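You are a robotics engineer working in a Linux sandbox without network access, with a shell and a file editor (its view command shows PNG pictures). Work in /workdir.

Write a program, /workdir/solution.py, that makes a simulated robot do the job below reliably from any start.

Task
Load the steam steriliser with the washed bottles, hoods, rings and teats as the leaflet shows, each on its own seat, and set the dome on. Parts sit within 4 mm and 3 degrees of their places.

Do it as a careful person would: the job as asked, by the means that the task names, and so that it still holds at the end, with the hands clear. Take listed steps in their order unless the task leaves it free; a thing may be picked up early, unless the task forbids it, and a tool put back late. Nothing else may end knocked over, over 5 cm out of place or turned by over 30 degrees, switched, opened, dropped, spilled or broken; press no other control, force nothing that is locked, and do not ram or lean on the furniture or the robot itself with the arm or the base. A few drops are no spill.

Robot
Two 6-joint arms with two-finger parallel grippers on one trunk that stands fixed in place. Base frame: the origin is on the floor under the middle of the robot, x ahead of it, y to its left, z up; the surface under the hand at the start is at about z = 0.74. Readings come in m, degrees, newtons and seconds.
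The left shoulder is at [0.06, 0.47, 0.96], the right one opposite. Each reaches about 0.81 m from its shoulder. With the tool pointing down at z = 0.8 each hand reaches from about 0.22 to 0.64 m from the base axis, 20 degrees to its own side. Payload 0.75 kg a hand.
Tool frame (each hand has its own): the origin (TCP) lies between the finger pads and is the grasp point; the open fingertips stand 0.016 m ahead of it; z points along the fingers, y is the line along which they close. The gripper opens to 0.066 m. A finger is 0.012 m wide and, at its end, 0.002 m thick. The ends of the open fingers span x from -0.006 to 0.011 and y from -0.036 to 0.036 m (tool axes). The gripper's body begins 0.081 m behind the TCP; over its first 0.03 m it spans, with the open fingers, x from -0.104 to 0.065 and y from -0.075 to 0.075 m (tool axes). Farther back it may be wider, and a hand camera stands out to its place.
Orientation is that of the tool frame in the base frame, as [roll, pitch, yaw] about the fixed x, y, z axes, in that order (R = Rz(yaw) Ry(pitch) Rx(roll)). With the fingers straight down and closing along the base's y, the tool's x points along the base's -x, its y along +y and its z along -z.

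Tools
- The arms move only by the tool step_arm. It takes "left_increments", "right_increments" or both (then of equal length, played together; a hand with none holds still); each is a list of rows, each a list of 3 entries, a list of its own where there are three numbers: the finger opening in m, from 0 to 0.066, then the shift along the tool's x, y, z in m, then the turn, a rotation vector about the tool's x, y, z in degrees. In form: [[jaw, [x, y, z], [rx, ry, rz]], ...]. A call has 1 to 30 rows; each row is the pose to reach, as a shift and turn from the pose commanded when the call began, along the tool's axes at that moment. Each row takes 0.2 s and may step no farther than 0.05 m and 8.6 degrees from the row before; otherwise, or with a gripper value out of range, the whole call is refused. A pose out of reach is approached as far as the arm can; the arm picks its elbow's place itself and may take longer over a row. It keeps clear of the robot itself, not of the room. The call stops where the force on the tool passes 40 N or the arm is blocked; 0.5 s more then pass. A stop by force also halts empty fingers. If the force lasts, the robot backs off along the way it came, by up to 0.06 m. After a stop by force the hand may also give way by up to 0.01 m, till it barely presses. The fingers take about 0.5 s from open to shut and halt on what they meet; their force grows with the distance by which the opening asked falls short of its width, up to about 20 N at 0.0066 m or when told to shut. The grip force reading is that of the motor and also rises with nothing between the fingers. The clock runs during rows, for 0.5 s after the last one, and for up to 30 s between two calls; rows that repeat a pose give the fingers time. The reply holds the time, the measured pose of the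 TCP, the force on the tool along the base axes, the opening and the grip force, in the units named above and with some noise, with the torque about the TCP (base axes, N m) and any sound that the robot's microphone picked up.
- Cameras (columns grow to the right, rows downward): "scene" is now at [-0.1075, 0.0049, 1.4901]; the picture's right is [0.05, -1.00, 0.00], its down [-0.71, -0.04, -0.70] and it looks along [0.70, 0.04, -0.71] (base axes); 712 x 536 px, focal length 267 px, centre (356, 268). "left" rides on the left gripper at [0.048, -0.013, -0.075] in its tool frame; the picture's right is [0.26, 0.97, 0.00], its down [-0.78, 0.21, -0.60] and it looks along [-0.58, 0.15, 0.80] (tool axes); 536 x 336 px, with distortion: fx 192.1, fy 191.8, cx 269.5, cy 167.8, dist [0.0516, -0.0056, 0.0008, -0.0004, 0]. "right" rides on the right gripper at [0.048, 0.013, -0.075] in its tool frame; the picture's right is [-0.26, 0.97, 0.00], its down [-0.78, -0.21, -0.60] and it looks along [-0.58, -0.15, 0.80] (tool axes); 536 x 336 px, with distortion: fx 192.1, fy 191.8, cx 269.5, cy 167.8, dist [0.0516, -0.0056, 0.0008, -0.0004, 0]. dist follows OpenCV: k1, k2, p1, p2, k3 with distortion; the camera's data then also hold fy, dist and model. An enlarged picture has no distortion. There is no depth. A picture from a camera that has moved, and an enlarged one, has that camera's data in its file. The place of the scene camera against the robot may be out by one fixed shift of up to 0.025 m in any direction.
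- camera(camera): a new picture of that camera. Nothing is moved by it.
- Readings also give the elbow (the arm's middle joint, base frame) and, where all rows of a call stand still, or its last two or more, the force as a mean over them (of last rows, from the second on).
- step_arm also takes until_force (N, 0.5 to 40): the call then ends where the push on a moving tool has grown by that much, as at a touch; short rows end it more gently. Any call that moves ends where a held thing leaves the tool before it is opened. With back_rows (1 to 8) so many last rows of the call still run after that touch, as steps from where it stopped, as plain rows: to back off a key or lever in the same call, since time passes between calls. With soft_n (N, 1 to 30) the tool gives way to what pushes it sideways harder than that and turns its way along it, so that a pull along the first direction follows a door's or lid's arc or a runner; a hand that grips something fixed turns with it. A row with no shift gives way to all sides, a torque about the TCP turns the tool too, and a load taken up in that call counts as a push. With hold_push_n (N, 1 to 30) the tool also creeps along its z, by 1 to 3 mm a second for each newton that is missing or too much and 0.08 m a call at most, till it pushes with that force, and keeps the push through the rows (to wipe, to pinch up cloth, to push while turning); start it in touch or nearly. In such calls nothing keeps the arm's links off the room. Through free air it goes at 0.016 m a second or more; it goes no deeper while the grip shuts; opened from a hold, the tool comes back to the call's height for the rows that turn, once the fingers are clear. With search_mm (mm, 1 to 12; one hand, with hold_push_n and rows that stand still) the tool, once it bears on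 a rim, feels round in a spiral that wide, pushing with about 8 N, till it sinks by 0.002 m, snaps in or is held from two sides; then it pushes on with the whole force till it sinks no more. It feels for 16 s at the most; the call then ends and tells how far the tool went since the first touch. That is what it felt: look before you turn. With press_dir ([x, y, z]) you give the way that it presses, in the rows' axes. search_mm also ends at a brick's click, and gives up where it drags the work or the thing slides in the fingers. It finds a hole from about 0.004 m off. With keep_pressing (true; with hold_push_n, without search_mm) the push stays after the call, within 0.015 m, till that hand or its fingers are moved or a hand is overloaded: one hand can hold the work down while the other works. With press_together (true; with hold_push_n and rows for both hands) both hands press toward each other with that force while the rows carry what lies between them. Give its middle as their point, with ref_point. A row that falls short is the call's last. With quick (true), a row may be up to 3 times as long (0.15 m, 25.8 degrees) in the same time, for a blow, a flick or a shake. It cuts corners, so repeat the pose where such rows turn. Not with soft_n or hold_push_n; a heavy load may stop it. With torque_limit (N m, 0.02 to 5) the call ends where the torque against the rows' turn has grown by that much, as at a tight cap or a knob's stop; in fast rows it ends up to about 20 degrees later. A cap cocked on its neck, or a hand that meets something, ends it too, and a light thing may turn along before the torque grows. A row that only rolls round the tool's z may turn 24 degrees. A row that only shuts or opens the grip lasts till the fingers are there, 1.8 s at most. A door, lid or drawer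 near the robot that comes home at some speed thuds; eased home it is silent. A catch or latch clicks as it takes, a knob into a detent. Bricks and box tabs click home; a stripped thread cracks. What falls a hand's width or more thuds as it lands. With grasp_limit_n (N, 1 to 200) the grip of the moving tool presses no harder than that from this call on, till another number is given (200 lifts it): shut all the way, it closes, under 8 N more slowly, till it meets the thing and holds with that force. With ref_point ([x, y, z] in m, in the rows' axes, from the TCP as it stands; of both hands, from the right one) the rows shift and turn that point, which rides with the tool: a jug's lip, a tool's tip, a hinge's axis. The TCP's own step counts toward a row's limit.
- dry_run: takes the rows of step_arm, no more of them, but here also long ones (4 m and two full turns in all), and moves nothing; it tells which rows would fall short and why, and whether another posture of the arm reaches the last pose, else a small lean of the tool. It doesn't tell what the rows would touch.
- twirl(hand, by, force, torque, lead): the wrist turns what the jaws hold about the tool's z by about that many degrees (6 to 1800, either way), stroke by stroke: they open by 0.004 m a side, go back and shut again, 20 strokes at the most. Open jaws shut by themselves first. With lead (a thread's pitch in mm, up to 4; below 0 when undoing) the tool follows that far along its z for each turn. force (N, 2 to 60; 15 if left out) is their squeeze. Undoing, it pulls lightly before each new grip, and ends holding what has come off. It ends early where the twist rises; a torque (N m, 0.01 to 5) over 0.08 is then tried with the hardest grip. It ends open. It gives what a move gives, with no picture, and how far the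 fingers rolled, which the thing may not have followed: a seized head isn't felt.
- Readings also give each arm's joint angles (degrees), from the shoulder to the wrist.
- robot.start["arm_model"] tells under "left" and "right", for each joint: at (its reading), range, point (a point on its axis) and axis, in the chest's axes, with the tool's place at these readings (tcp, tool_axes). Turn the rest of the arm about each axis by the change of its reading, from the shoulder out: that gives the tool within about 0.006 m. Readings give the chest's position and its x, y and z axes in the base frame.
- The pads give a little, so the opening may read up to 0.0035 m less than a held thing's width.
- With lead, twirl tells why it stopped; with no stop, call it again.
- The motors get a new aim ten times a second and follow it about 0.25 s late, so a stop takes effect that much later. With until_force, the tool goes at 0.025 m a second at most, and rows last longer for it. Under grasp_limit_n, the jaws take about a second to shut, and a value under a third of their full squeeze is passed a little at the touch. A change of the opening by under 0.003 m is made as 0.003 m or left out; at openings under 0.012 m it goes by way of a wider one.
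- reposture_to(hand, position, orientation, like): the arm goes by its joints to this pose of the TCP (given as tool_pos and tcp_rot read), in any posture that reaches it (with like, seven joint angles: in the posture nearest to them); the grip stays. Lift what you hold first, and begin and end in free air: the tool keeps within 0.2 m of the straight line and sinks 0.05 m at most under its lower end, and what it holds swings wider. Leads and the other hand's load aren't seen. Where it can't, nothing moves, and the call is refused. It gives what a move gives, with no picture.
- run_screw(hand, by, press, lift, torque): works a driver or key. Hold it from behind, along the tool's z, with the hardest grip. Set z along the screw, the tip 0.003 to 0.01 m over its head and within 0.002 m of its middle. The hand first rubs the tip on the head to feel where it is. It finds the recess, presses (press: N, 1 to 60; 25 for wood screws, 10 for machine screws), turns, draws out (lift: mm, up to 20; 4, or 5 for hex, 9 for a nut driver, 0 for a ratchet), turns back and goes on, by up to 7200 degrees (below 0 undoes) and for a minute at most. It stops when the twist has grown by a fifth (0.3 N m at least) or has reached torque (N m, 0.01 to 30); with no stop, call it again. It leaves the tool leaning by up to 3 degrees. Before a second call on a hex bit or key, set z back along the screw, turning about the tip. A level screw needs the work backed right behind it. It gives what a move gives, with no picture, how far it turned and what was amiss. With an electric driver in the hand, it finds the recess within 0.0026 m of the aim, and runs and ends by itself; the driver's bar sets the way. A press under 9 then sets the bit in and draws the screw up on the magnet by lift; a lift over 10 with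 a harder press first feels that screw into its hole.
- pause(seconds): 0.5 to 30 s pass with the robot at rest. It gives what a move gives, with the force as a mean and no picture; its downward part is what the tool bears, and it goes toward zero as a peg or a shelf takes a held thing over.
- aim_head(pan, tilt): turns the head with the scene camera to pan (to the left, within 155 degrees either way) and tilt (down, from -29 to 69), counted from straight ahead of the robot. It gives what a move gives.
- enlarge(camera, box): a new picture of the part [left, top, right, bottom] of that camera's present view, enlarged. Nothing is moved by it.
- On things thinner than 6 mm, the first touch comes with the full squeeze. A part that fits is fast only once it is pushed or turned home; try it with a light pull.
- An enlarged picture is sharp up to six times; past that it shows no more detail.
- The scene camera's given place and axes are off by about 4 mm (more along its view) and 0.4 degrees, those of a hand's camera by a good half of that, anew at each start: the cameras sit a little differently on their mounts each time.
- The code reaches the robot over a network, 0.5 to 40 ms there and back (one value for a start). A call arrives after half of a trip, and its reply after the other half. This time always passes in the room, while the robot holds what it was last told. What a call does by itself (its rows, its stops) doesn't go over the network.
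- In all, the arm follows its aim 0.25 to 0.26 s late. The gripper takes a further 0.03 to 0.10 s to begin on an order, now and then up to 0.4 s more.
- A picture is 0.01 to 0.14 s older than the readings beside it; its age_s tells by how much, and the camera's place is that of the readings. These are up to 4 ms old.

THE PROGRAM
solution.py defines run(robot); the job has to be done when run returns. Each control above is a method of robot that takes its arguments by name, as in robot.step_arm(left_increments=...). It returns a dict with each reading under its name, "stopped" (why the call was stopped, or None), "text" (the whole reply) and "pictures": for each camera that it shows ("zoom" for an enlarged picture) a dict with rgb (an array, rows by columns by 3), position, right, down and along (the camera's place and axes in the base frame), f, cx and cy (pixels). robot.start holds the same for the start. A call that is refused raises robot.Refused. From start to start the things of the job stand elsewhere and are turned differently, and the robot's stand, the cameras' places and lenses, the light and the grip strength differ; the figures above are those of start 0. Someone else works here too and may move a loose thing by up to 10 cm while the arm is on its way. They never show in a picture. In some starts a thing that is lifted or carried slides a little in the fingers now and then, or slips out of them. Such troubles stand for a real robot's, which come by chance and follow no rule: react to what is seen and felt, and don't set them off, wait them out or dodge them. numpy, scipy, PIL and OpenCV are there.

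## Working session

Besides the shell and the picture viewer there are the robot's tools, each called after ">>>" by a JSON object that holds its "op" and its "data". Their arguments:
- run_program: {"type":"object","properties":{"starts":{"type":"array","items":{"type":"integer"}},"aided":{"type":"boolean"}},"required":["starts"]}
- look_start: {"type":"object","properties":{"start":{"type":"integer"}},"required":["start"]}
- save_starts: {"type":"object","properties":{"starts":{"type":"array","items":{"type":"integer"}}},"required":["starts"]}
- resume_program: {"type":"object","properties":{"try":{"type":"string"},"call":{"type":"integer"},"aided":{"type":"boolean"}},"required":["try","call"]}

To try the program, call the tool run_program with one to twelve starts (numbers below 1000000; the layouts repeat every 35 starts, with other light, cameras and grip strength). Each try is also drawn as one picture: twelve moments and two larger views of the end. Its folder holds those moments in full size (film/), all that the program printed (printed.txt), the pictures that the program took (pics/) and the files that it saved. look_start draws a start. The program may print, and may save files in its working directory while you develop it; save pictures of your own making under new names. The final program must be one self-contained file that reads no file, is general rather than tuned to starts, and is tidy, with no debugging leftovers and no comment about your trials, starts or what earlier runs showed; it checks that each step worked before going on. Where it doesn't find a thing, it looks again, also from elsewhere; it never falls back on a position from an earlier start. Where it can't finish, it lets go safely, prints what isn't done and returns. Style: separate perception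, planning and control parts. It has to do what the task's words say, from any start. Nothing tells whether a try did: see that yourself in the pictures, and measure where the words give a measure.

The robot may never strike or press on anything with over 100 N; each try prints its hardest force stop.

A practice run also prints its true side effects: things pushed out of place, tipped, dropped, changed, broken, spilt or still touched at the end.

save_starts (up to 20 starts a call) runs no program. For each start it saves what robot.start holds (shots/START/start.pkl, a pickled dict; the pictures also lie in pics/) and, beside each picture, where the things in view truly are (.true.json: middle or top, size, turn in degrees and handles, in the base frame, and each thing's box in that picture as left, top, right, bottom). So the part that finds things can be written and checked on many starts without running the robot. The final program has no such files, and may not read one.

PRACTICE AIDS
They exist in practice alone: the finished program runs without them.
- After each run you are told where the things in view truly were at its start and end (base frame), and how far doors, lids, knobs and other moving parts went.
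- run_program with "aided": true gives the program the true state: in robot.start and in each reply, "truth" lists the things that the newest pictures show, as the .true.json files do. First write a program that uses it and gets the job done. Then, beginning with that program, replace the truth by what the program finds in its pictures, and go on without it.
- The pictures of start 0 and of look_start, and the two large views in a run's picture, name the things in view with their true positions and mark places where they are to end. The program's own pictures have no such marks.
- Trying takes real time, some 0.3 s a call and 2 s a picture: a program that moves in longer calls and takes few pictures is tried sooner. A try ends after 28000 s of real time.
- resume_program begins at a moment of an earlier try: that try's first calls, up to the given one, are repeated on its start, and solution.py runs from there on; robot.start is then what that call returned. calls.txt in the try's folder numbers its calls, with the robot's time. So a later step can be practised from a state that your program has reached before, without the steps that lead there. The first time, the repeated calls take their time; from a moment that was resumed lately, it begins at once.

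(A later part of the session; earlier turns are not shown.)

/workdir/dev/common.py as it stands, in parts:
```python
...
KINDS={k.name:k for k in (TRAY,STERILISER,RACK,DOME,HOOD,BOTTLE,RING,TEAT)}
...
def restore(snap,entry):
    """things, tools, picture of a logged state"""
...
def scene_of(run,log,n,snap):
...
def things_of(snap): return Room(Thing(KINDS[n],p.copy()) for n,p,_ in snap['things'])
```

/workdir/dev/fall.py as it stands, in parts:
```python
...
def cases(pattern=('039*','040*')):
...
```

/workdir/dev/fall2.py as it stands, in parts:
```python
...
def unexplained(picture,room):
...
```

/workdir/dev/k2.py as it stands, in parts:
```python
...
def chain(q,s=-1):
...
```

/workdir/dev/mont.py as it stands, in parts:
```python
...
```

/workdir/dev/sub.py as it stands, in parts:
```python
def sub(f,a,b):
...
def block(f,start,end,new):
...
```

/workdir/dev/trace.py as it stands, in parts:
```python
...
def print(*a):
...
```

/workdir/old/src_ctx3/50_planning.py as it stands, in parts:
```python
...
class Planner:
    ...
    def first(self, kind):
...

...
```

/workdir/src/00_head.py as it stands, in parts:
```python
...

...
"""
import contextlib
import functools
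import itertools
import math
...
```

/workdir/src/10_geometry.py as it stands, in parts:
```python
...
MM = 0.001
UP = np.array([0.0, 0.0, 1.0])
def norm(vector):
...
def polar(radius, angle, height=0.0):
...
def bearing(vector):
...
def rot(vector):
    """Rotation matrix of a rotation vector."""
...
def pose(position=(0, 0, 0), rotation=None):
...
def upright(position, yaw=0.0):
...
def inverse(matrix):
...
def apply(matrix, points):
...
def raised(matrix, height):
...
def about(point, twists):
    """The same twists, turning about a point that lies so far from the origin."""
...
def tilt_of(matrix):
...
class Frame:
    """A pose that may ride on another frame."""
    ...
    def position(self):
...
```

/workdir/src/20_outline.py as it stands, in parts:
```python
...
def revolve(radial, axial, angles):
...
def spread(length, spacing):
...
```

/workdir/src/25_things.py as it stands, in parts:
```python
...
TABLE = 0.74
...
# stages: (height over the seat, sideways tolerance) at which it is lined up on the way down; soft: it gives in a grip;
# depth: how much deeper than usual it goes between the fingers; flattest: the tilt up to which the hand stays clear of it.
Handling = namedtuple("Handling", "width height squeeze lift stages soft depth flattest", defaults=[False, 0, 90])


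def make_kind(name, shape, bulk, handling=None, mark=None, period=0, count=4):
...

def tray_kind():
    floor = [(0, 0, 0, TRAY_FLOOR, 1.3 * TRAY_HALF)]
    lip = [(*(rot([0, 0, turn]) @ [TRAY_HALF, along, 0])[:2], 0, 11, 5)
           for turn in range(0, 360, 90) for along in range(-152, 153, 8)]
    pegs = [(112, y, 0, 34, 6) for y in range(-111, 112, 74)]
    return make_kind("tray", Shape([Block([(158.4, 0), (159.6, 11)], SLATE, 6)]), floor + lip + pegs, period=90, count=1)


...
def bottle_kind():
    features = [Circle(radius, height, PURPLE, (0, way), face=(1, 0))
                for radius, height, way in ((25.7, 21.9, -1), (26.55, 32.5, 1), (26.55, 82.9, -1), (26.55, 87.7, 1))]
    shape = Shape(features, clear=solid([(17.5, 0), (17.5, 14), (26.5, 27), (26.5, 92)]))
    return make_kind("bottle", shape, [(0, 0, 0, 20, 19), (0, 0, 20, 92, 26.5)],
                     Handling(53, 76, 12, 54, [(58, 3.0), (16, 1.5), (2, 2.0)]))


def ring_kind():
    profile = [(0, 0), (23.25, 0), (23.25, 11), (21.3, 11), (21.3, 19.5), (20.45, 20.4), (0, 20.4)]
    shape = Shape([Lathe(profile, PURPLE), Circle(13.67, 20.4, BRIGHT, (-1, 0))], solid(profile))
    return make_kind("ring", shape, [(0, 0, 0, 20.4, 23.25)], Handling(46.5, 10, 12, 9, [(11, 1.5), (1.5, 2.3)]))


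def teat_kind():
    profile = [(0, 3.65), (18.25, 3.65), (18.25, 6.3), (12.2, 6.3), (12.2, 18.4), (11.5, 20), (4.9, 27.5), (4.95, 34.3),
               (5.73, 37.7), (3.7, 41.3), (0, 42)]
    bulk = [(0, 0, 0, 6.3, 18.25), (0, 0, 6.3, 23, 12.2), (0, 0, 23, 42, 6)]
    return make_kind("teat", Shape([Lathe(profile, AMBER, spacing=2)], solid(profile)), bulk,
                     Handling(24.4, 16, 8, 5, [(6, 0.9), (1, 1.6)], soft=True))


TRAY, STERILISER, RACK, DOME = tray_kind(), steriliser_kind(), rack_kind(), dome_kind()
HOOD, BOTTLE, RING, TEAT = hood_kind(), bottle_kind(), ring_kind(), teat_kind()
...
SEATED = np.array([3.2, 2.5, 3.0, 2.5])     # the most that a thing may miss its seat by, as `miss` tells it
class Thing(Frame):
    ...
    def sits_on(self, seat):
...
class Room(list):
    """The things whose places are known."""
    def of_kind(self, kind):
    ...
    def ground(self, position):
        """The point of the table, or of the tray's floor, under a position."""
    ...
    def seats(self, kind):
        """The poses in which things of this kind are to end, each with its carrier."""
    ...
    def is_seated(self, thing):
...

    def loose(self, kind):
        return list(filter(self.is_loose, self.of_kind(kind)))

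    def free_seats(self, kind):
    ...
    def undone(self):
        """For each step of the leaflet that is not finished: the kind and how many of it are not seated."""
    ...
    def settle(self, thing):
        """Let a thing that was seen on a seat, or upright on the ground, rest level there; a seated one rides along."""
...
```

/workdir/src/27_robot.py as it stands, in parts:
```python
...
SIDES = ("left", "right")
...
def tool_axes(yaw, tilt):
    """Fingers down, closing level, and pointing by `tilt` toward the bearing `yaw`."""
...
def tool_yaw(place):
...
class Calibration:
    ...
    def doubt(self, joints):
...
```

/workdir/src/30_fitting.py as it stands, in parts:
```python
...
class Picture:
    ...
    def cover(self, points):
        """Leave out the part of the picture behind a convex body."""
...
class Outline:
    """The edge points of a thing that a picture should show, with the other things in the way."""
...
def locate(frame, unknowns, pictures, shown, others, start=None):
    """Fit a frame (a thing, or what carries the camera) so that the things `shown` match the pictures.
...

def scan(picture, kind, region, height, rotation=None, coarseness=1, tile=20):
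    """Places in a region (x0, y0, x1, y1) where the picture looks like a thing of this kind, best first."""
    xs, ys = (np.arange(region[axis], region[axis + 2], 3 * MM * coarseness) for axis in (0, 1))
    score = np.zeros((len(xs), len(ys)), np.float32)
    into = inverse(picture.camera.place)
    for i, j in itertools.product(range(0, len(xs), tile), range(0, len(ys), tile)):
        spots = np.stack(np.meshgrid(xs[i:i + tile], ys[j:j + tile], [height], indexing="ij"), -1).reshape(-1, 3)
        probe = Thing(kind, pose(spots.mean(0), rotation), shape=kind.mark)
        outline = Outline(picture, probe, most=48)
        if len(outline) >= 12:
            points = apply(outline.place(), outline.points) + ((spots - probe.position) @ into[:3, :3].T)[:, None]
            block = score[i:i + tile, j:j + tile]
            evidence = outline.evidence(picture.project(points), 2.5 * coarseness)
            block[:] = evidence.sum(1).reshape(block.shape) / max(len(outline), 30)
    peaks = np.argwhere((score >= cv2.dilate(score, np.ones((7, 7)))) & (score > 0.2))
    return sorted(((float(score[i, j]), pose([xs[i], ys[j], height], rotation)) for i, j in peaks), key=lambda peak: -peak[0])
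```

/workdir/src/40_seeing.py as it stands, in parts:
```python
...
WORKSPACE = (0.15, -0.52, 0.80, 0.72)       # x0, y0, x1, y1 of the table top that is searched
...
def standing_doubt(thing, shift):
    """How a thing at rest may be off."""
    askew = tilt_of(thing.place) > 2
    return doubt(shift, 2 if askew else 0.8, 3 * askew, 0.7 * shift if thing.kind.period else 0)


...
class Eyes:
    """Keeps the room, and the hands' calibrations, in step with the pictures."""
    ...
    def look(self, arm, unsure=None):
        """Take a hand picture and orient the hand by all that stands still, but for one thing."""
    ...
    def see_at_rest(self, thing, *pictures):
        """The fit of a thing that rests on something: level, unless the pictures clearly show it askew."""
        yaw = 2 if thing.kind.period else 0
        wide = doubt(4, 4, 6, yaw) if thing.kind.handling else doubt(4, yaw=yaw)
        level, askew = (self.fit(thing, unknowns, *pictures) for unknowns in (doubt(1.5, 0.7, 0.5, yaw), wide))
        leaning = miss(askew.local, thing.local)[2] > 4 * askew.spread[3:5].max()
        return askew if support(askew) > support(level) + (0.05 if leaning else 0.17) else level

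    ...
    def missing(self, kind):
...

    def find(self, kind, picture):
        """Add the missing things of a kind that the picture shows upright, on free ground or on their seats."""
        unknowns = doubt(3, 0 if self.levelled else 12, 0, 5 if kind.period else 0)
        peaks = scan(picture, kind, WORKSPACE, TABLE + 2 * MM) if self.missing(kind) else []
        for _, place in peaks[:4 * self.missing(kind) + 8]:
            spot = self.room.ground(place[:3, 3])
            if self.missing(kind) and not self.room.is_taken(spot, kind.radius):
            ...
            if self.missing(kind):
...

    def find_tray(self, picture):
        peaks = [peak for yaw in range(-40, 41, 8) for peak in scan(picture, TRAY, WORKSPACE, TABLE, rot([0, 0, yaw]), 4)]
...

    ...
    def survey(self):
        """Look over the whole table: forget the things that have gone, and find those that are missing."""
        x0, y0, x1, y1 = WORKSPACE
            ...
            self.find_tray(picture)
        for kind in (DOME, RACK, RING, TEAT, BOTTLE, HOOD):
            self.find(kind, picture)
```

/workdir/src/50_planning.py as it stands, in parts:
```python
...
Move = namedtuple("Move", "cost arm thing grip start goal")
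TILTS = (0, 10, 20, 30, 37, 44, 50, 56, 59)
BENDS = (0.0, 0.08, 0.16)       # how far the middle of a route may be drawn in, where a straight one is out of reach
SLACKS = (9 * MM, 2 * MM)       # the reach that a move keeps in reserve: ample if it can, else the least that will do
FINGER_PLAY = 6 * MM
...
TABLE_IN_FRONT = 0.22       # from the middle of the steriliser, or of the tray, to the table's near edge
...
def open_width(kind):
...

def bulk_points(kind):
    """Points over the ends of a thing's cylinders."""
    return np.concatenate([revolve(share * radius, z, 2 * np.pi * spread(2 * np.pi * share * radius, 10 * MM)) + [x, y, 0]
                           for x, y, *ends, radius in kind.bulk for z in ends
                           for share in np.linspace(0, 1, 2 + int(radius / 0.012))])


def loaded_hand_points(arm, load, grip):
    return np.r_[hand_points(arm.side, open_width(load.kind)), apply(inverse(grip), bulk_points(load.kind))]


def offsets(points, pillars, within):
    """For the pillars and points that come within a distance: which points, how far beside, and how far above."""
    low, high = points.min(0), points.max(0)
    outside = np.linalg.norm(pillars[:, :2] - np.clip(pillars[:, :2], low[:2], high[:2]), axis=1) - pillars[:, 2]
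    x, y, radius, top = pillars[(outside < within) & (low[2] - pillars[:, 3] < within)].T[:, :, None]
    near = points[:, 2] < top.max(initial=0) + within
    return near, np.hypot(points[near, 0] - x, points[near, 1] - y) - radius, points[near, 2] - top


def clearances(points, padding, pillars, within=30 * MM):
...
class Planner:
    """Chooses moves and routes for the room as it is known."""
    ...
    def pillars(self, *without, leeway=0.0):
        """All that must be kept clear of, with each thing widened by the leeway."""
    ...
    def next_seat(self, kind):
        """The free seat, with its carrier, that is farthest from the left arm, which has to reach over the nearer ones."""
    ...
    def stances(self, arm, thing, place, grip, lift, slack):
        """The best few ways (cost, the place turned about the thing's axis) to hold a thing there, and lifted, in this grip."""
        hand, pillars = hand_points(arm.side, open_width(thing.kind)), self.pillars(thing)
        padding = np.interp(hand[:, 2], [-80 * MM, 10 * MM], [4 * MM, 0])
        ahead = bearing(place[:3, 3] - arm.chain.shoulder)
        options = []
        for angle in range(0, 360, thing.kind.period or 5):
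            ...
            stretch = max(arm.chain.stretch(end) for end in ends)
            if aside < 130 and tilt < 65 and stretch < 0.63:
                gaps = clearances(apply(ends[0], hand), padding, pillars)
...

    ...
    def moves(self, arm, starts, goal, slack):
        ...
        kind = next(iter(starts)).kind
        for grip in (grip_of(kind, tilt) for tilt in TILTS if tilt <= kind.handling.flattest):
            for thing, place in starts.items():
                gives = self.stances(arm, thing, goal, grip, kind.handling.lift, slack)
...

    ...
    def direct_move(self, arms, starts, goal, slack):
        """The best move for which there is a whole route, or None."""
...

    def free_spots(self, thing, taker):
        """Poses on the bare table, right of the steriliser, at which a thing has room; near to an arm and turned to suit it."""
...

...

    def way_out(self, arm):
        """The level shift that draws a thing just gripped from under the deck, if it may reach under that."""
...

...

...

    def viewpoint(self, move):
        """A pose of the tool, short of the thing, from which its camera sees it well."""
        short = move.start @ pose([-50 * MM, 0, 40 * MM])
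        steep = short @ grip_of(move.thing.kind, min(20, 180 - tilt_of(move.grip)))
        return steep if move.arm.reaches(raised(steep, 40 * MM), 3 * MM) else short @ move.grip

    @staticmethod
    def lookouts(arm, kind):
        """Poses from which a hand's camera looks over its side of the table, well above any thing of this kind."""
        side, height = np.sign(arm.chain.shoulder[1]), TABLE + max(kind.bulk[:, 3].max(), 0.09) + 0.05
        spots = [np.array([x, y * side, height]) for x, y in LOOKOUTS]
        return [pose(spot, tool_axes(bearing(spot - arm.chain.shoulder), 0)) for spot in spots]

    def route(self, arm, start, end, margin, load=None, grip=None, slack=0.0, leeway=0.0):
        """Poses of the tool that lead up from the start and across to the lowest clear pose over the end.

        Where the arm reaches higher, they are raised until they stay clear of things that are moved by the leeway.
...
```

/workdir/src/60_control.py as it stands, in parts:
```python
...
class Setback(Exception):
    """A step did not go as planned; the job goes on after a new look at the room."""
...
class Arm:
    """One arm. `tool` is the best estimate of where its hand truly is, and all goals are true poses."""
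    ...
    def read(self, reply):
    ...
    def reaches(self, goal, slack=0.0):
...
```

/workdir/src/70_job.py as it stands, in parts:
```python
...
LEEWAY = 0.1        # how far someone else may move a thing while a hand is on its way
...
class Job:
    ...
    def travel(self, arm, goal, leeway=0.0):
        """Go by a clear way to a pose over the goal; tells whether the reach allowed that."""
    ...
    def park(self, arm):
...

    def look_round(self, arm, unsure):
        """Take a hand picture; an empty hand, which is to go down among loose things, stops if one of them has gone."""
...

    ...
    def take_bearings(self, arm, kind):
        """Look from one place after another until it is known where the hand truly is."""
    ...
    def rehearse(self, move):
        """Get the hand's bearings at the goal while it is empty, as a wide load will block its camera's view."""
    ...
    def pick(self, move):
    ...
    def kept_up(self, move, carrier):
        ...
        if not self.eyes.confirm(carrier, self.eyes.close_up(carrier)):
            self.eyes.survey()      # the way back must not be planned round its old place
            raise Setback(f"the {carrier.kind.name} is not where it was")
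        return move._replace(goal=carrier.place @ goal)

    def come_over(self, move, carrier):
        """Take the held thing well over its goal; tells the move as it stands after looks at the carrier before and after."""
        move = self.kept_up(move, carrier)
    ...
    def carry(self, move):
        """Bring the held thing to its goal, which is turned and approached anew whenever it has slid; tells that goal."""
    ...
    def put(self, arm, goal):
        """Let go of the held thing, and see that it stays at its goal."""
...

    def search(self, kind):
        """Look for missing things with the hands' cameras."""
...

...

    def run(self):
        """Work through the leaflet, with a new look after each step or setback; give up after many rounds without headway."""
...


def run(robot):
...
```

```bash
cd /workdir && cat dev/sub.py && python3 - <<'E'
exec(open('/workdir/dev/sub.py').read())
sub('00_head.py','import contextlib\n','import contextlib\nimport copy\n')
# ---- things
f='25_things.py'
sub(f,'''# depth: how much deeper than usual it goes between the fingers; flattest: the tilt up to which the hand stays clear of it.
Handling = namedtuple("Handling", "width height squeeze lift stages soft depth flattest", defaults=[False, 0, 90])
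''','''# depth: how much deeper than usual it goes between the fingers; flattest: the tilt up to which the hand stays clear of it;
# lying: the tilt at which it rests on its side, if it can.
Handling = namedtuple("Handling", "width height squeeze lift stages soft depth flattest lying", defaults=[False, 0, 180, None])
''')
sub(f,'''def tray_kind():''','''def bulk_points(kind):
    """Points over the ends of a thing's cylinders."""
    return np.concatenate([revolve(share * radius, z, 2 * np.pi * spread(2 * np.pi * share * radius, 10 * MM)) + [x, y, 0]
                           for x, y, *ends, radius in kind.bulk for z in ends
                           for share in np.linspace(0, 1, 2 + int(radius / 0.012))])


def leanings(kind):
    """Rotations near which a thing may end after a fall: level, askew, and on its side or head if it can topple."""
    toppled = [(kind.handling.lying, 20), (160, 60), (180, 360)] if kind.handling.lying else []
    return [rot(polar(tilt, way)) for tilt, step in [(0, 360), (22, 60), *toppled] for way in range(0, 360, step)]


def resting(kind, rotation, spot):
    """The pose in which a thing that is turned so rests on a spot."""
    points = bulk_points(kind) @ rotation.T
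    return pose(spot - [*points.mean(0)[:2], points[:, 2].min()], rotation)


def tray_kind():''')
sub(f,"[(58, 3.0), (16, 1.5), (2, 2.0)]))","[(58, 3.0), (16, 1.5), (2, 2.0)], lying=90))")
sub(f,'''    return make_kind("ring", shape, [(0, 0, 0, 20.4, 23.25)], Handling(46.5, 10, 12, 9, [(11, 1.5), (1.5, 2.3)]))''',
'''    return make_kind("ring", shape, [(0, 0, 0, 20.4, 23.25)], Handling(46.5, 10, 12, 9, [(11, 1.5), (1.5, 2.3)], lying=103))''')
sub(f,"[(6, 0.9), (1, 1.6)], soft=True))","[(6, 0.9), (1, 1.6)], soft=True, flattest=90, lying=110))")
sub(f,'''    def loose(self, kind):''','''    def has_fallen(self, thing):
        """Whether a loose thing is toppled, askew, or on top of something."""
        return not thing.sits_on(upright(self.ground(thing.position), bearing(thing.place[:3, 0])))

    def loose(self, kind):''')
# ---- fitting
f='30_fitting.py'
sub(f,'''def scan(picture''','''def credit(fit):
    """Like support, but it favours the fit that rests on more edge points."""
    return sum(fit.found.values()) / (sum(fit.expected.values()) + 20)


def scan(picture''')
# ---- seeing
f='40_seeing.py'
sub(f,"0.7 * shift if thing.kind.period else 0)","0.7 * shift if thing.kind.period or askew else 0)")
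sub(f,"yaw = 2 if thing.kind.period else 0","yaw = 2 if thing.kind.period or tilt_of(thing.place) > 45 else 0")
sub(f,'''    def find(self, kind, picture):
        """Add the missing things of a kind that the picture shows upright, on free ground or on their seats."""
        unknowns = doubt(3, 0 if self.levelled else 12, 0, 5 if kind.period else 0)
        peaks = scan(picture, kind, WORKSPACE, TABLE + 2 * MM) if self.missing(kind) else []
        for _, place in peaks[:4 * self.missing(kind) + 8]:
''','''    def unexplained(self, picture):
        """A copy of a picture, tied to where it was taken, that leaves out the edges of the known small things."""
        rest = copy.copy(picture)
        rest.camera, rest.covered = Frame(picture.camera.place), picture.covered.copy()
        for thing in [thing for thing in self.room if thing.kind.count > 1]:
            for pixel in np.rint(Outline(picture, thing, self.room).pixels).astype(int).tolist():
                cv2.circle(rest.covered, pixel, 4, 1, -1)
        return rest

    def find(self, kind, picture):
        """Add the missing things of a kind that the picture shows upright, on free ground or on their seats."""
        if not self.missing(kind):
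            return
        picture, unknowns = self.unexplained(picture), doubt(3, 0 if self.levelled else 12, 0, 5 if kind.period else 0)
        for _, place in scan(picture, kind, WORKSPACE, TABLE + 2 * MM)[:4 * self.missing(kind) + 8]:
''')
sub(f,'''    def find_tray(self, picture):''','''    def fit_fallen(self, kind, places, *pictures):
        """The best fit of a thing that may lie anyhow near one of the places."""
        return max((locate(thing, about(thing.local[:3, :3] @ kind.shape.middle, doubt(5, 5, 10, 10)), pictures, [thing], self.room)
                    for thing in (Thing(kind, place) for place in places)), key=credit)

    def suspect(self, kind, picture):
        """What looks in the picture like a fallen thing of this kind, on the ground or among its seats; or None."""
        levels = [(WORKSPACE, TABLE + 2 * MM)]
        for seat, carrier in self.room.seats(kind)[:1]:
            levels.append((np.r_[carrier.position[:2] - 0.12, carrier.position[:2] + 0.12], seat[2, 3] + 4 * MM))
        peaks = [peak for rotation, (region, level) in itertools.product(leanings(kind), levels)
                 for peak in scan(picture, kind, region, resting(kind, rotation, level * UP)[2, 3], rotation, 1.5)[:3]]
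        places = [place for _, place in sorted(peaks, key=lambda peak: -peak[0])[:24]]
        fit = places and self.fit_fallen(kind, places, picture)
        return Thing(kind, fit.local) if fit and credit(fit) > 0.3 else None

    def bear_out(self, suspect, far, near):
        """Give a suspect the pose that fits both pictures best; drop it unless the near one shows it, too."""
        self.room.remove(suspect)
        near, middle = self.unexplained(near), suspect.shape.middle
        places = [pose(apply(suspect.place, middle) - rotation @ middle, rotation) for rotation in leanings(suspect.kind)]
        fit = self.fit_fallen(suspect.kind, [suspect.place, *places], far, near)
        if credit(fit) > 0.45 and credit(self.fit_fallen(suspect.kind, [fit.local], near)) > 0.3:
            self.room.append(Thing(suspect.kind, fit.local))
            self.room.settle(self.room[-1])

    def find_tray(self, picture):''')
sub(f,'''        """Look over the whole table: forget the things that have gone, and find those that are missing."""''','''        """Look over the whole table: forget the things that have gone, and find those that are missing; tells its picture."""''')
sub(f,'''        for kind in (DOME, RACK, RING, TEAT, BOTTLE, HOOD):
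            self.find(kind, picture)
''','''        for kind in (DOME, RACK, RING, TEAT, BOTTLE, HOOD):
            self.find(kind, picture)
        return picture
''')
# ---- planning
f='50_planning.py'
sub(f,'''def bulk_points(kind):
    """Points over the ends of a thing's cylinders."""
    return np.concatenate([revolve(share * radius, z, 2 * np.pi * spread(2 * np.pi * share * radius, 10 * MM)) + [x, y, 0]
                           for x, y, *ends, radius in kind.bulk for z in ends
                           for share in np.linspace(0, 1, 2 + int(radius / 0.012))])


''','')
sub(f,'''TILTS = (0, 10, 20, 30, 37, 44, 50, 56, 59)
''','''TILTS = (0, 10, 20, 30, 37, 44, 50, 56, 59)
TOPPLED_TILTS = [side * tilt for tilt in (37, 44, 50, 56, 59, 75, 90, 105, 120, 135, 150) for side in (1, -1)]
''')
sub(f,'''            if aside < 130 and tilt < 65 and stretch < 0.63:''','''            if aside < 130 and tilt < 65 and stretch < 0.63 and abs(ends[0][2, 1]) < 0.26:''')
sub(f,'''        """The best few ways (cost, the place turned about the thing's axis) to hold a thing there, and lifted, in this grip."""
''','''        """The best few ways (cost, the place turned about the thing's axis) to hold a thing there, and lifted, in this grip.

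        The fingers have to close nearly level, so that they can come straight down on either side of it.
        """
''')
sub(f,'''        for grip in (grip_of(kind, tilt) for tilt in TILTS if tilt <= kind.handling.flattest):
''','''        tilts = TOPPLED_TILTS if max(map(tilt_of, [*starts.values(), goal])) > 45 else TILTS
        for grip in (grip_of(kind, tilt) for tilt in tilts if abs(tilt) <= kind.handling.flattest):
''')
block(f,'    def free_spots(self, thing, taker):','    def way_out(self, arm):','''    def spots(self, thing, inset, ys, spacing):
        """Spots on the ground, behind a strip along the table's edge and so far left of the steriliser, with the room round each."""
        base = self.room.of_kind(STERILISER)[0].position
        edge = max(other.position[0] for other in self.room if other.kind.handling is None) - TABLE_IN_FRONT
        others = np.array([pillar for pillar in self.pillars(thing) if pillar[3] > TABLE + 5 * MM])
        for x, y in itertools.product(np.arange(0, 0.23, spacing), np.arange(*ys, spacing)):
            spot = self.room.ground(np.array([edge + inset + x, base[1] + y, TABLE]))
            yield spot, np.min(np.linalg.norm(others[:, :2] - spot[:2], axis=1) - others[:, 2]) - thing.kind.radius

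    def handovers(self, thing, taker):
        """Poses on the bare table, right of the steriliser, at which a thing has room; near to an arm and turned to suit it."""
        shoulder = taker.chain.shoulder
        for inset in (0.105, 0.075):
            spots = sorted((spot for spot, gap in self.spots(thing, inset, (-0.38, -0.1), 0.015) if gap > 15 * MM),
                           key=lambda spot: norm(spot - shoulder))
            for spot, turn in itertools.product(spots[:9:3], (0, 15, -15) if thing.kind.period else (0,)):
                yield upright(spot, bearing(spot - shoulder) + turn)

    def clearings(self, thing):
        """Poses in which a thing stands with plenty of room for a hand round it; the roomy and the near ones first."""
        spots = [(norm(spot - thing.position) - 4 * min(gap, 0.08), spot)
                 for spot, gap in self.spots(thing, 0.075, (-0.3, 0.45), 0.04) if gap > 25 * MM]
        return [upright(spot) for _, spot in sorted(spots, key=lambda entry: entry[0])[:12]]

    def stopovers(self, thing, goal, slack):
        """Poses in which a thing can be set down on its way to the goal, each with the arms that may bring it there.

        A fallen thing is stood up in a clearing, or first laid there anew; any thing may be handed on to the other arm.
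        """
        if self.room.has_fallen(thing):
            stands = (stand for stand in self.clearings(thing) if self.direct_move(self.arms, {thing: stand}, goal, slack))
            stands, lying = list(itertools.islice(stands, 5)), thing.kind.handling.lying
            yield from ((self.arms, stand) for stand in stands)
            for stand, way in itertools.product(stands, range(0, 360, 60) if lying else ()):
                on_side = resting(thing.kind, rot(polar(lying, way)), stand[:3, 3])
                if self.direct_move(self.arms, {thing: on_side}, stand, slack):
                    yield self.arms, on_side
        for giver, taker in itertools.permutations(self.arms):
            yield from (([giver], spot) for spot in self.handovers(thing, taker)
                        if self.direct_move([taker], {thing: spot}, goal, slack))

    def next_move(self, things, goal):
        """The move that seats one of the things, or else takes it to a stopover; fallen ones go first, as they are in the way."""
        groups = [[thing] for thing in things if self.room.has_fallen(thing)]
        groups.append(list(itertools.filterfalse(self.room.has_fallen, things)))
        for group, slack in itertools.product(filter(None, groups), SLACKS):
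            detours = (self.direct_move(arms, {thing: thing.place}, stopover, slack)
                       for thing in group for arms, stopover in self.stopovers(thing, goal, slack))
            move = self.direct_move(self.arms, {thing: thing.place for thing in group}, goal, slack)
            move = move or next(filter(None, detours), None)
            if move:
                return move
        return None

''')
block(f,'    def viewpoint(self, move):','    @staticmethod\n    def lookouts','''    def viewpoint(self, move):
        """A pose of the tool, short of the thing, from which its camera sees it well."""
        take, kind = move.start @ move.grip, move.thing.kind
        level = upright(apply(move.start, kind.handling.height * MM * UP) - kind.handling.height * MM * UP, tool_yaw(take))
        short = level @ pose([-50 * MM, 0, 40 * MM])
        steep = short @ grip_of(kind, min(20, 180 - tilt_of(take)))
        return steep if move.arm.reaches(raised(steep, 40 * MM), 3 * MM) else short @ inverse(level) @ take

    def inspection(self, thing):
        """The arm that is nearest to a thing, and a pose from which its camera sees it."""
        arm = min(self.arms, key=lambda arm: norm(thing.position - arm.chain.shoulder))
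        middle = apply(thing.place, thing.shape.middle)
        ahead = bearing(middle - arm.chain.shoulder)
        return arm, pose(middle + polar(-50 * MM, ahead, 60 * MM), tool_axes(ahead, 15))

''')
# ---- job
f='70_job.py'
sub(f,'''    def look_round(self, arm, unsure):''','''    def make_way(self, arm):
        for other in self.arms:
            if other is not arm:
                self.park(other)

    def look_round(self, arm, unsure):''')
block(f,'    def search(self, kind):','    def run(self):','''    def inspect(self, kind, picture):
        """If a picture seems to show a fallen thing, take a close look at it."""
        picture = self.eyes.unexplained(picture)
        suspect = self.eyes.suspect(kind, picture) if self.eyes.missing(kind) else None
        if suspect:
            self.room.append(suspect)
            arm, viewpoint = self.planner.inspection(suspect)
            self.make_way(arm)
            self.take_bearings(arm, kind)
            self.travel(arm, viewpoint, LEEWAY)
            self.eyes.look(arm, suspect)
            self.travel(arm, viewpoint)
            self.eyes.bear_out(suspect, picture, self.eyes.look(arm, suspect))

    def search(self, kind, overview):
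        """Look for missing things, standing or fallen: in the overview, and then with the hands' cameras."""
        self.inspect(kind, overview)
        for arm in self.arms:
            for lookout in self.planner.lookouts(arm, kind):
                if self.eyes.missing(kind):
                    self.make_way(arm)
                    self.travel(arm, lookout, LEEWAY)
                    picture = self.eyes.look(arm)
                    self.eyes.find(kind, picture)
                    self.inspect(kind, picture)

    def do_step(self, kind):
        """Seat all things of one kind; each takes one move, or more by way of stopovers."""
        for _ in range(3 * kind.count):
            if not self.room.free_seats(kind):
                return
            if not self.room.loose(kind):
                raise Setback(f"a {kind.name} is not to be found")
            seat, carrier = self.planner.next_seat(kind)
            move = self.planner.next_move(self.room.loose(kind), seat)
            if move is None:
                for arm in self.arms:       # the reach is known better once the hands have their bearings
                    self.make_way(arm)
                    self.take_bearings(arm, kind)
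                raise Setback(f"there is no way to bring a {kind.name} to its seat")
            self.make_way(move.arm)
            move.arm.jaw = open_width(kind)
            self.take_bearings(move.arm, kind)
            self.rehearse(move)
            self.pick(move)
            self.put(move.arm, self.carry(self.come_over(move, carrier)))

''')
sub(f,'''                self.eyes.survey()
                if not self.room.undone():
                    print("The steriliser is loaded and its dome is on.")
                    return
                self.do_step(self.room.undone()[0][0])
''','''                overview = self.eyes.survey()
                if not self.room.undone():
                    print("The steriliser is loaded and its dome is on.")
                    return
                kind, _ = self.room.undone()[0]
                self.search(kind, overview)
                self.do_step(kind)
''')
E
awk 'length>128{print FILENAME": "FNR": "length}' src/*.py; grep -n "free_spots" src/*.py dev/*.py | head
```

```text
def sub(f,a,b):
    f='/workdir/'+f; s=open(f).read(); assert s.count(a)==1,(f,s.count(a),a); open(f,'w').write(s.replace(a,b))
def block(f,start,end,new):
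    f='/workdir/'+f; s=open(f).read(); assert s.count(start)==1,(f,start); i=s.index(start); j=s.index(end,i+1) if end else len(s); open(f,'w').write(s[:i]+new+s[j:])
src/50_planning.py:166:    def free_spots(self, thing, taker):
src/50_planning.py:186:                for spot in self.free_spots(thing, taker):Traceback (most recent call last):
  File "<stdin>", line 2, in <module>
  File "<string>", line 2, in sub
FileNotFoundError: [Errno 2] No such file or directory: '/workdir/00_head.py'
```

```bash
cd /workdir && ls -t /tmp/bash_jobs.$UID/ | head -3; d=$(ls -td /tmp/bash_jobs.$UID/*/ | sed -n 2p); ls -la $d; grep -l "def bear_out" -r /tmp/bash_jobs.$UID 2>/dev/null | head
```

```text
76ff541a318c
total 140
drwxr-xr-x  9 agent agent   4096 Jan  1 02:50 .
drwxr-xr-x 22 root  root    4096 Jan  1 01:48 ..
drwxr-xr-x  2 agent agent   4096 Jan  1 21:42 dev
drwxr-xr-x 15 agent agent   4096 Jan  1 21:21 old
drwxr-xr-x  2 agent agent   4096 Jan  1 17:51 pics
drwxr-xr-x 83 agent agent   4096 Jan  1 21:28 runs
drwxr-xr-x 28 agent agent   4096 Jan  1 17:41 shots
-rw-r--r--  1 agent agent 105372 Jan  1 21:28 solution.py
drwxr-xr-x  2 agent agent   4096 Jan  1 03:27 src
drwxr-xr-x  3 agent agent   4096 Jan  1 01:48 start0
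```

```bash
cd /workdir && cat > /tmp/edit1.py <<'E'
exec(open('/workdir/dev/sub.py').read())
sub('src/00_head.py','import contextlib\n','import contextlib\nimport copy\n')
# ---- things
f='src/25_things.py'
sub(f,'''# depth: how much deeper than usual it goes between the fingers; flattest: the tilt up to which the hand stays clear of it.
Handling = namedtuple("Handling", "width height squeeze lift stages soft depth flattest", defaults=[False, 0, 90])
''','''# depth: how much deeper than usual it goes between the fingers; flattest: the tilt up to which the hand stays clear of it;
# lying: the tilt at which it rests on its side, if it can.
Handling = namedtuple("Handling", "width height squeeze lift stages soft depth flattest lying", defaults=[False, 0, 180, None])
''')
sub(f,'''def tray_kind():''','''def bulk_points(kind):
    """Points over the ends of a thing's cylinders."""
    return np.concatenate([revolve(share * radius, z, 2 * np.pi * spread(2 * np.pi * share * radius, 10 * MM)) + [x, y, 0]
                           for x, y, *ends, radius in kind.bulk for z in ends
                           for share in np.linspace(0, 1, 2 + int(radius / 0.012))])


def leanings(kind):
    """Rotations near which a thing may end after a fall: level, askew, and on its side or head if it can topple."""
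    toppled = [(kind.handling.lying, 20), (160, 60), (180, 360)] if kind.handling.lying else []
    return [rot(polar(tilt, way)) for tilt, step in [(0, 360), (22, 60), *toppled] for way in range(0, 360, step)]


def resting(kind, rotation, spot):
    """The pose in which a thing that is turned so rests on a spot."""
    points = bulk_points(kind) @ rotation.T
    return pose(spot - [*points.mean(0)[:2], points[:, 2].min()], rotation)


def tray_kind():''')
sub(f,"[(58, 3.0), (16, 1.5), (2, 2.0)]))","[(58, 3.0), (16, 1.5), (2, 2.0)], lying=90))")
sub(f,'''    return make_kind("ring", shape, [(0, 0, 0, 20.4, 23.25)], Handling(46.5, 10, 12, 9, [(11, 1.5), (1.5, 2.3)]))''',
'''    return make_kind("ring", shape, [(0, 0, 0, 20.4, 23.25)], Handling(46.5, 10, 12, 9, [(11, 1.5), (1.5, 2.3)], lying=103))''')
sub(f,"[(6, 0.9), (1, 1.6)], soft=True))","[(6, 0.9), (1, 1.6)], soft=True, flattest=90, lying=110))")
sub(f,'''    def loose(self, kind):''','''    def has_fallen(self, thing):
        """Whether a loose thing is toppled, askew, or on top of something."""
        return not thing.sits_on(upright(self.ground(thing.position), bearing(thing.place[:3, 0])))

    def loose(self, kind):''')
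# ---- fitting
f='src/30_fitting.py'
sub(f,'''def scan(picture''','''def credit(fit):
    """Like support, but it favours the fit that rests on more edge points."""
    return sum(fit.found.values()) / (sum(fit.expected.values()) + 20)


def scan(picture''')
# ---- seeing
f='src/40_seeing.py'
sub(f,"0.7 * shift if thing.kind.period else 0)","0.7 * shift if thing.kind.period or askew else 0)")
sub(f,"yaw = 2 if thing.kind.period else 0","yaw = 2 if thing.kind.period or tilt_of(thing.place) > 45 else 0")
sub(f,'''    def find(self, kind, picture):
        """Add the missing things of a kind that the picture shows upright, on free ground or on their seats."""
        unknowns = doubt(3, 0 if self.levelled else 12, 0, 5 if kind.period else 0)
        peaks = scan(picture, kind, WORKSPACE, TABLE + 2 * MM) if self.missing(kind) else []
        for _, place in peaks[:4 * self.missing(kind) + 8]:
''','''    def unexplained(self, picture):
        """A copy of a picture, tied to where it was taken, that leaves out the edges of the known small things."""
        rest = copy.copy(picture)
        rest.camera, rest.covered = Frame(picture.camera.place), picture.covered.copy()
        for thing in [thing for thing in self.room if thing.kind.count > 1]:
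            for pixel in np.rint(Outline(picture, thing, self.room).pixels).astype(int).tolist():
                cv2.circle(rest.covered, pixel, 4, 1, -1)
        return rest

    def find(self, kind, picture):
        """Add the missing things of a kind that the picture shows upright, on free ground or on their seats."""
        if not self.missing(kind):
            return
        picture, unknowns = self.unexplained(picture), doubt(3, 0 if self.levelled else 12, 0, 5 if kind.period else 0)
        for _, place in scan(picture, kind, WORKSPACE, TABLE + 2 * MM)[:4 * self.missing(kind) + 8]:
''')
sub(f,'''    def find_tray(self, picture):''','''    def fit_fallen(self, kind, places, *pictures):
        """The best fit of a thing that may lie anyhow near one of the places."""
        def fit_from(place):
            thing = Thing(kind, place)
            return locate(thing, about(place[:3, :3] @ kind.shape.middle, doubt(5, 5, 10, 10)), pictures, [thing], self.room)

        return max(map(fit_from, places), key=credit)

    def suspect(self, kind, picture):
        """What looks in the picture like a fallen thing of this kind, on the ground or among its seats; or None."""
        levels = [(WORKSPACE, TABLE + 2 * MM)]
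        for seat, carrier in self.room.seats(kind)[:1]:
            levels.append((np.r_[carrier.position[:2] - 0.12, carrier.position[:2] + 0.12], seat[2, 3] + 4 * MM))
        peaks = [peak for rotation, (region, level) in itertools.product(leanings(kind), levels)
                 for peak in scan(picture, kind, region, resting(kind, rotation, level * UP)[2, 3], rotation, 1.5)[:3]]
        places = [place for _, place in sorted(peaks, key=lambda peak: -peak[0])[:24]]
        fit = places and self.fit_fallen(kind, places, picture)
        return Thing(kind, fit.local) if fit and credit(fit) > 0.3 else None

    def bear_out(self, suspect, far, near):
        """Give a suspect the pose that fits both pictures best; drop it unless the near one shows it, too."""
        self.room.remove(suspect)
        near, middle = self.unexplained(near), suspect.shape.middle
        places = [pose(apply(suspect.place, middle) - rotation @ middle, rotation) for rotation in leanings(suspect.kind)]
        fit = self.fit_fallen(suspect.kind, [suspect.place, *places], far, near)
        if credit(fit) > 0.45 and credit(self.fit_fallen(suspect.kind, [fit.local], near)) > 0.3:
            self.room.append(Thing(suspect.kind, fit.local))
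            self.room.settle(self.room[-1])

    def find_tray(self, picture):''')
sub(f,'''        """Look over the whole table: forget the things that have gone, and find those that are missing."""''','''        """Take, and tell, a picture of the whole table: forget the things that have gone, and find those that are missing."""''')
sub(f,'''        for kind in (DOME, RACK, RING, TEAT, BOTTLE, HOOD):
            self.find(kind, picture)
''','''        for kind in (DOME, RACK, RING, TEAT, BOTTLE, HOOD):
            self.find(kind, picture)
        return picture
''')
# ---- planning
f='src/50_planning.py'
sub(f,'''def bulk_points(kind):
    """Points over the ends of a thing's cylinders."""
    return np.concatenate([revolve(share * radius, z, 2 * np.pi * spread(2 * np.pi * share * radius, 10 * MM)) + [x, y, 0]
                           for x, y, *ends, radius in kind.bulk for z in ends
                           for share in np.linspace(0, 1, 2 + int(radius / 0.012))])


''','')
sub(f,'''TILTS = (0, 10, 20, 30, 37, 44, 50, 56, 59)
''','''TILTS = (0, 10, 20, 30, 37, 44, 50, 56, 59)     # of the hand against the thing's axis, if it stands
TOPPLED_TILTS = [side * tilt for tilt in (37, 44, 50, 56, 59, 75, 90, 105, 120, 135, 150) for side in (1, -1)]
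''')
sub(f,'''            if aside < 130 and tilt < 65 and stretch < 0.63:''','''            if aside < 130 and tilt < 65 and stretch < 0.63 and abs(ends[0][2, 1]) < 0.26:''')
sub(f,'''        """The best few ways (cost, the place turned about the thing's axis) to hold a thing there, and lifted, in this grip."""
''','''        """The best few ways (cost, the place turned about the thing's axis) to hold a thing there, and lifted, in this grip.

        The fingers have to close nearly level, so that they can come straight down on either side of it.
        """
''')
sub(f,'''        for grip in (grip_of(kind, tilt) for tilt in TILTS if tilt <= kind.handling.flattest):
''','''        tilts = TOPPLED_TILTS if max(map(tilt_of, [*starts.values(), goal])) > 45 else TILTS
        for grip in (grip_of(kind, tilt) for tilt in tilts if abs(tilt) <= kind.handling.flattest):
''')
block(f,'    def free_spots(self, thing, taker):','    def way_out(self, arm):','''    def spots(self, thing, inset, span, spacing):
        """Spots, with the room left round a thing there: so far in from the table's edge, in a span left of the steriliser."""
        base = self.room.of_kind(STERILISER)[0].position
        edge = max(other.position[0] for other in self.room if other.kind.handling is None) - TABLE_IN_FRONT
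        others = np.array([pillar for pillar in self.pillars(thing) if pillar[3] > TABLE + 5 * MM])
        for x, y in itertools.product(np.arange(0, 0.23, spacing), np.arange(*span, spacing)):
            spot = self.room.ground(np.array([edge + inset + x, base[1] + y, TABLE]))
            yield spot, np.min(np.linalg.norm(others[:, :2] - spot[:2], axis=1) - others[:, 2]) - thing.kind.radius

    def handovers(self, thing, taker):
        """Poses on the bare table, right of the steriliser, at which a thing has room; near to an arm and turned to suit it."""
        shoulder = taker.chain.shoulder
        for inset in (0.105, 0.075):
            spots = sorted((spot for spot, gap in self.spots(thing, inset, (-0.38, -0.1), 0.015) if gap > 15 * MM),
                           key=lambda spot: norm(spot - shoulder))
            for spot, turn in itertools.product(spots[:9:3], (0, 15, -15) if thing.kind.period else (0,)):
                yield upright(spot, bearing(spot - shoulder) + turn)

    def clearings(self, thing):
        """Poses in which a thing stands with plenty of room for a hand round it; the roomy and the near ones first."""
        spots = [(norm(spot - thing.position) - 4 * min(gap, 0.08), spot)
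                 for spot, gap in self.spots(thing, 0.075, (-0.3, 0.45), 0.04) if gap > 25 * MM]
        return [upright(spot) for _, spot in sorted(spots, key=lambda entry: entry[0])[:12]]

    def stopovers(self, thing, goal, slack):
        """Poses in which a thing can be set down on its way to the goal, each with the arms that may bring it there.

        A fallen thing is stood up in a clearing, or first laid there anew; any thing may be handed on to the other arm.
        """
        if self.room.has_fallen(thing):
            stands = (stand for stand in self.clearings(thing) if self.direct_move(self.arms, {thing: stand}, goal, slack))
            stands, lying = list(itertools.islice(stands, 5)), thing.kind.handling.lying
            yield from ((self.arms, stand) for stand in stands)
            for stand, way in itertools.product(stands, range(0, 360, 60) if lying else ()):
                on_side = resting(thing.kind, rot(polar(lying, way)), stand[:3, 3])
                if self.direct_move(self.arms, {thing: on_side}, stand, slack):
                    yield self.arms, on_side
        for giver, taker in itertools.permutations(self.arms):
            yield from (([giver], spot) for spot in self.handovers(thing, taker)
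                        if self.direct_move([taker], {thing: spot}, goal, slack))

    def next_move(self, things, goal):
        """The move that seats one of the things or takes it to a stopover; fallen ones go first, as they may be in the way."""
        groups = [[thing] for thing in things if self.room.has_fallen(thing)]
        groups.append(list(itertools.filterfalse(self.room.has_fallen, things)))
        for group, slack in itertools.product(filter(None, groups), SLACKS):
            detours = (self.direct_move(arms, {thing: thing.place}, stopover, slack)
                       for thing in group for arms, stopover in self.stopovers(thing, goal, slack))
            move = self.direct_move(self.arms, {thing: thing.place for thing in group}, goal, slack)
            move = move or next(filter(None, detours), None)
            if move:
                return move
        return None

''')
block(f,'    def viewpoint(self, move):','    @staticmethod\n    def lookouts','''    def viewpoint(self, move):
        """A pose of the tool, short of the thing, from which its camera sees it well."""
        take, kind = move.start @ move.grip, move.thing.kind
        level = upright(apply(move.start, kind.handling.height * MM * UP) - kind.handling.height * MM * UP, tool_yaw(take))
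        short = level @ pose([-50 * MM, 0, 40 * MM])
        steep = short @ grip_of(kind, min(20, 180 - tilt_of(take)))
        return steep if move.arm.reaches(raised(steep, 40 * MM), 3 * MM) else short @ inverse(level) @ take

    def inspection(self, thing):
        """The arm that is nearest to a thing, and a pose from which its camera sees it."""
        arm = min(self.arms, key=lambda arm: norm(thing.position - arm.chain.shoulder))
        middle = apply(thing.place, thing.shape.middle)
        ahead = bearing(middle - arm.chain.shoulder)
        return arm, pose(middle + polar(-50 * MM, ahead, 60 * MM), tool_axes(ahead, 15))

''')
# ---- job
f='src/70_job.py'
sub(f,'''    def look_round(self, arm, unsure):''','''    def make_way(self, arm):
        for other in self.arms:
            if other is not arm:
                self.park(other)

    def look_round(self, arm, unsure):''')
block(f,'    def search(self, kind):','    def run(self):','''    def inspect(self, kind, picture):
        """If a picture seems to show a fallen thing, take a close look at it."""
        picture = self.eyes.unexplained(picture)
        suspect = self.eyes.suspect(kind, picture) if self.eyes.missing(kind) else None
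        if suspect:
            self.room.append(suspect)
            arm, viewpoint = self.planner.inspection(suspect)
            self.make_way(arm)
            self.take_bearings(arm, kind)
            self.travel(arm, viewpoint, LEEWAY)
            self.eyes.look(arm, suspect)
            self.travel(arm, viewpoint)
            self.eyes.bear_out(suspect, picture, self.eyes.look(arm, suspect))

    def search(self, kind, overview):
        """Look for missing things, standing or fallen: in the overview, and then with the hands' cameras."""
        self.inspect(kind, overview)
        for arm in self.arms:
            for lookout in self.planner.lookouts(arm, kind):
                if self.eyes.missing(kind):
                    self.make_way(arm)
                    self.travel(arm, lookout, LEEWAY)
                    picture = self.eyes.look(arm)
                    self.eyes.find(kind, picture)
                    self.inspect(kind, picture)

    def do_step(self, kind):
        """Seat all things of one kind; each takes one move, or more by way of stopovers."""
        for _ in range(3 * kind.count):
            if not self.room.free_seats(kind):
                return
            if not self.room.loose(kind):
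                raise Setback(f"a {kind.name} is not to be found")
            seat, carrier = self.planner.next_seat(kind)
            move = self.planner.next_move(self.room.loose(kind), seat)
            if move is None:
                for arm in self.arms:       # the reach is known better once the hands have their bearings
                    self.make_way(arm)
                    self.take_bearings(arm, kind)
                raise Setback(f"there is no way to bring a {kind.name} to its seat")
            self.make_way(move.arm)
            move.arm.jaw = open_width(kind)
            self.take_bearings(move.arm, kind)
            self.rehearse(move)
            self.pick(move)
            self.put(move.arm, self.carry(self.come_over(move, carrier)))

''')
sub(f,'''                self.eyes.survey()
                if not self.room.undone():
                    print("The steriliser is loaded and its dome is on.")
                    return
                self.do_step(self.room.undone()[0][0])
''','''                overview = self.eyes.survey()
                if not self.room.undone():
                    print("The steriliser is loaded and its dome is on.")
                    return
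                kind, _ = self.room.undone()[0]
                self.search(kind, overview)
                self.do_step(kind)
''')
E
python3 /tmp/edit1.py; awk 'length>128{print FILENAME": "FNR": "length}' src/*.py
cat > dev/fall4.py <<'E'
# offline: perceive each fallen case with the program's own code, then plan its recovery
exec(open('/workdir/dev/fall.py').read())
prev=[];last=None; out=[]
for i,c in enumerate(cases()):
    t=c['truth']; kind=c['kind']; p=t['centre']+c['off']
    if c['run']!=last: prev=[]; last=c['run']
    mine=list(prev); prev.append(p)
    if t['tilt']==0 or (kind is BOTTLE and t['tilt']==180) or i%2!=int(sys.argv[1]): continue
    pic=scene_of(c['run'],c['log'],c['n'],c['snap']); room=things_of(c['snap']); th,tools,hp=restore(c['view'][3],c['P'][c['view'][1]])
    E=Eyes.__new__(Eyes); E.room=room
    for u in list(room):
        if u.kind.count>1 and any(norm(apply(u.place,u.shape.middle)-q)<.002 for q in mine) and not room.is_seated(u): room.remove(u)
    for P_ in (pic,hp):
        for q in mine:
            if norm(q-p)>.07 and not any(norm(apply(u.place,u.shape.middle)-q)<.004 for u in room): P_.cover(q+np.r_[np.eye(3),-np.eye(3)]*.045)
    got=None
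    for P_ in (pic,hp):
        rest=E.unexplained(P_); s=E.suspect(kind,rest)
        if s and norm(apply(s.place,s.shape.middle)-p)<.03:
            room.append(s); n=len(room); E.bear_out(s,rest,hp)
            if len(room)==n: got=room[-1]; break
    print(c['name'],kind.name,t['tilt'],'not found' if not got else 'e%.0f t%.0f %s'%(norm(apply(got.place,kind.bulk[:,3].max()/2*UP)-p)*1000,tilt_of(got.place),'scene' if P_ is pic else 'hand'),flush=True)
    if got: out.append((c['name'],[(u.kind.name,u.place) for u in room]))
pickle.dump(out,open('/workdir/dev/fallen%s.pkl'%sys.argv[1],'wb'))
E
python3 dev/fall4.py 0 > /tmp/s.txt 2>&1 & python3 dev/fall4.py 1 > /tmp/h.txt 2>&1; wait; cat /tmp/s.txt /tmp/h.txt | sort -k2,2
```

```text
109:166 bottle 90 e2 t90 scene
109:200 bottle 90 e1 t89 scene
109:230 bottle 93 e1 t87 scene
112:247 bottle 90 e1 t90 scene
114:178 bottle 90 e1 t90 scene
114:248 bottle 91 e0 t88 scene
108:63 hood 26 e1 t28 scene
108:89 hood 169 not found
109:136 hood 19 e0 t20 scene
109:71 hood 12 not found
114:111 hood 3 e1 t6 scene
114:147 hood 12 e1 t13 scene
114:78 hood 11 e0 t11 scene
106:109 ring 29 e0 t29 scene
106:76 ring 103 e0 t103 scene
95:159 ring 103 e2 t105 scene
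95:69 ring 103 e7 t137 hand
95:99 ring 161 e0 t161 scene
94:230 teat 28 e0 t28 scene
94:294 teat 109 not found
95:190 teat 110 e2 t110 scene
95:221 teat 85 e11 t38 hand
```

```bash
cd /workdir && cat > dev/fall5.py <<'E'
exec(open('/workdir/dev/common.py').read())
class R: pass
R.start=pickle.load(open('/workdir/shots/21/start.pkl','rb'))
for name,things in pickle.load(open('/workdir/dev/fallen%s.pkl'%sys.argv[1],'rb')):
    if len(sys.argv)>2 and name not in sys.argv[2:]: continue
    room=Room(Thing(KINDS[n],p.copy()) for n,p in things); t=room[-1]
    for u in room[:-1]: room.settle(u)
    arms=[Arm(R,s) for s in SIDES]; P=Planner(arms,room); out=''; t0=time.time(); head='%s %s t%.0f dir %.0f'%(name,t.kind.name,tilt_of(t.place),bearing(t.place[:3,2]))
    for k in range(4):
        m=P.next_move([t],P.next_seat(t.kind)[0])
        if m is None: out+=' NONE'; break
        sg=lambda p: -np.degrees(np.arcsin(p[2,0]))
        out+=' | %s g%.0f take %.0f put %.0f c%.1f'%(m.arm.side[0],np.degrees(np.arctan2(m.grip[0,2],-m.grip[2,2])),sg(m.start@m.grip),sg(m.goal@m.grip),m.cost)
        t.local=m.goal; room.settle(t)
        if room.is_seated(t): out+=' SEATED'; break
        out+=' -> (%.2f %.2f t%.0f)'%(*t.position[:2],tilt_of(t.place))
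    print(head,out,'%.0fs'%(time.time()-t0),flush=True)
E
python3 dev/fall5.py 0 > /tmp/s.txt 2>&1 & python3 dev/fall5.py 1 > /tmp/h.txt 2>&1; wait; cat /tmp/s.txt /tmp/h.txt | sort -k2,2
```

```text
109:166 bottle t90 dir 161  | l g-75 take 14 put 15 c1.5 -> (0.38 -0.09 t90) | r g-59 take 31 put -59 c1.7 SEATED 7s
109:200 bottle t89 dir 94  | l g44 take -44 put 44 c6.7 SEATED 0s
109:230 bottle t87 dir 55  NONE 47s
112:247 bottle t90 dir 98  | l g-50 take 39 put -50 c1.6 SEATED 1s
114:178 bottle t90 dir 123  NONE 15s
114:248 bottle t88 dir 44  | l g-90 take -2 put -0 c4.9 -> (0.58 0.31 t90) | l g-44 take 44 put -44 c2.2 -> (0.54 0.33 t0) | l g20 take 20 put 20 c0.6 SEATED 7s
108:63 hood t28 dir -86  | l g30 take 4 put 30 c6.4 SEATED 1s
109:136 hood t20 dir -74  NONE 9s
114:111 hood t6 dir 14  | r g59 take 54 put 59 c2.7 SEATED 1s
114:147 hood t13 dir -47  | r g37 take 45 put 37 c2.6 SEATED 1s
114:78 hood t11 dir 88  | l g10 take 8 put 10 c8.5 SEATED 1s
106:109 ring t29 dir -43  NONE 59s
106:76 ring t103 dir 57  NONE 59s
95:159 ring t105 dir 168  NONE 57s
95:69 ring t137 dir -180  NONE 57s
95:99 ring t161 dir 170  NONE 59s
94:230 teat t28 dir -46  | l g20 take -8 put 20 c5.4 SEATED 0s
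95:190 teat t110 dir -133  | r g-59 take 51 put -59 c6.7 SEATED 25s
95:221 teat t38 dir 10  NONE 46s
```

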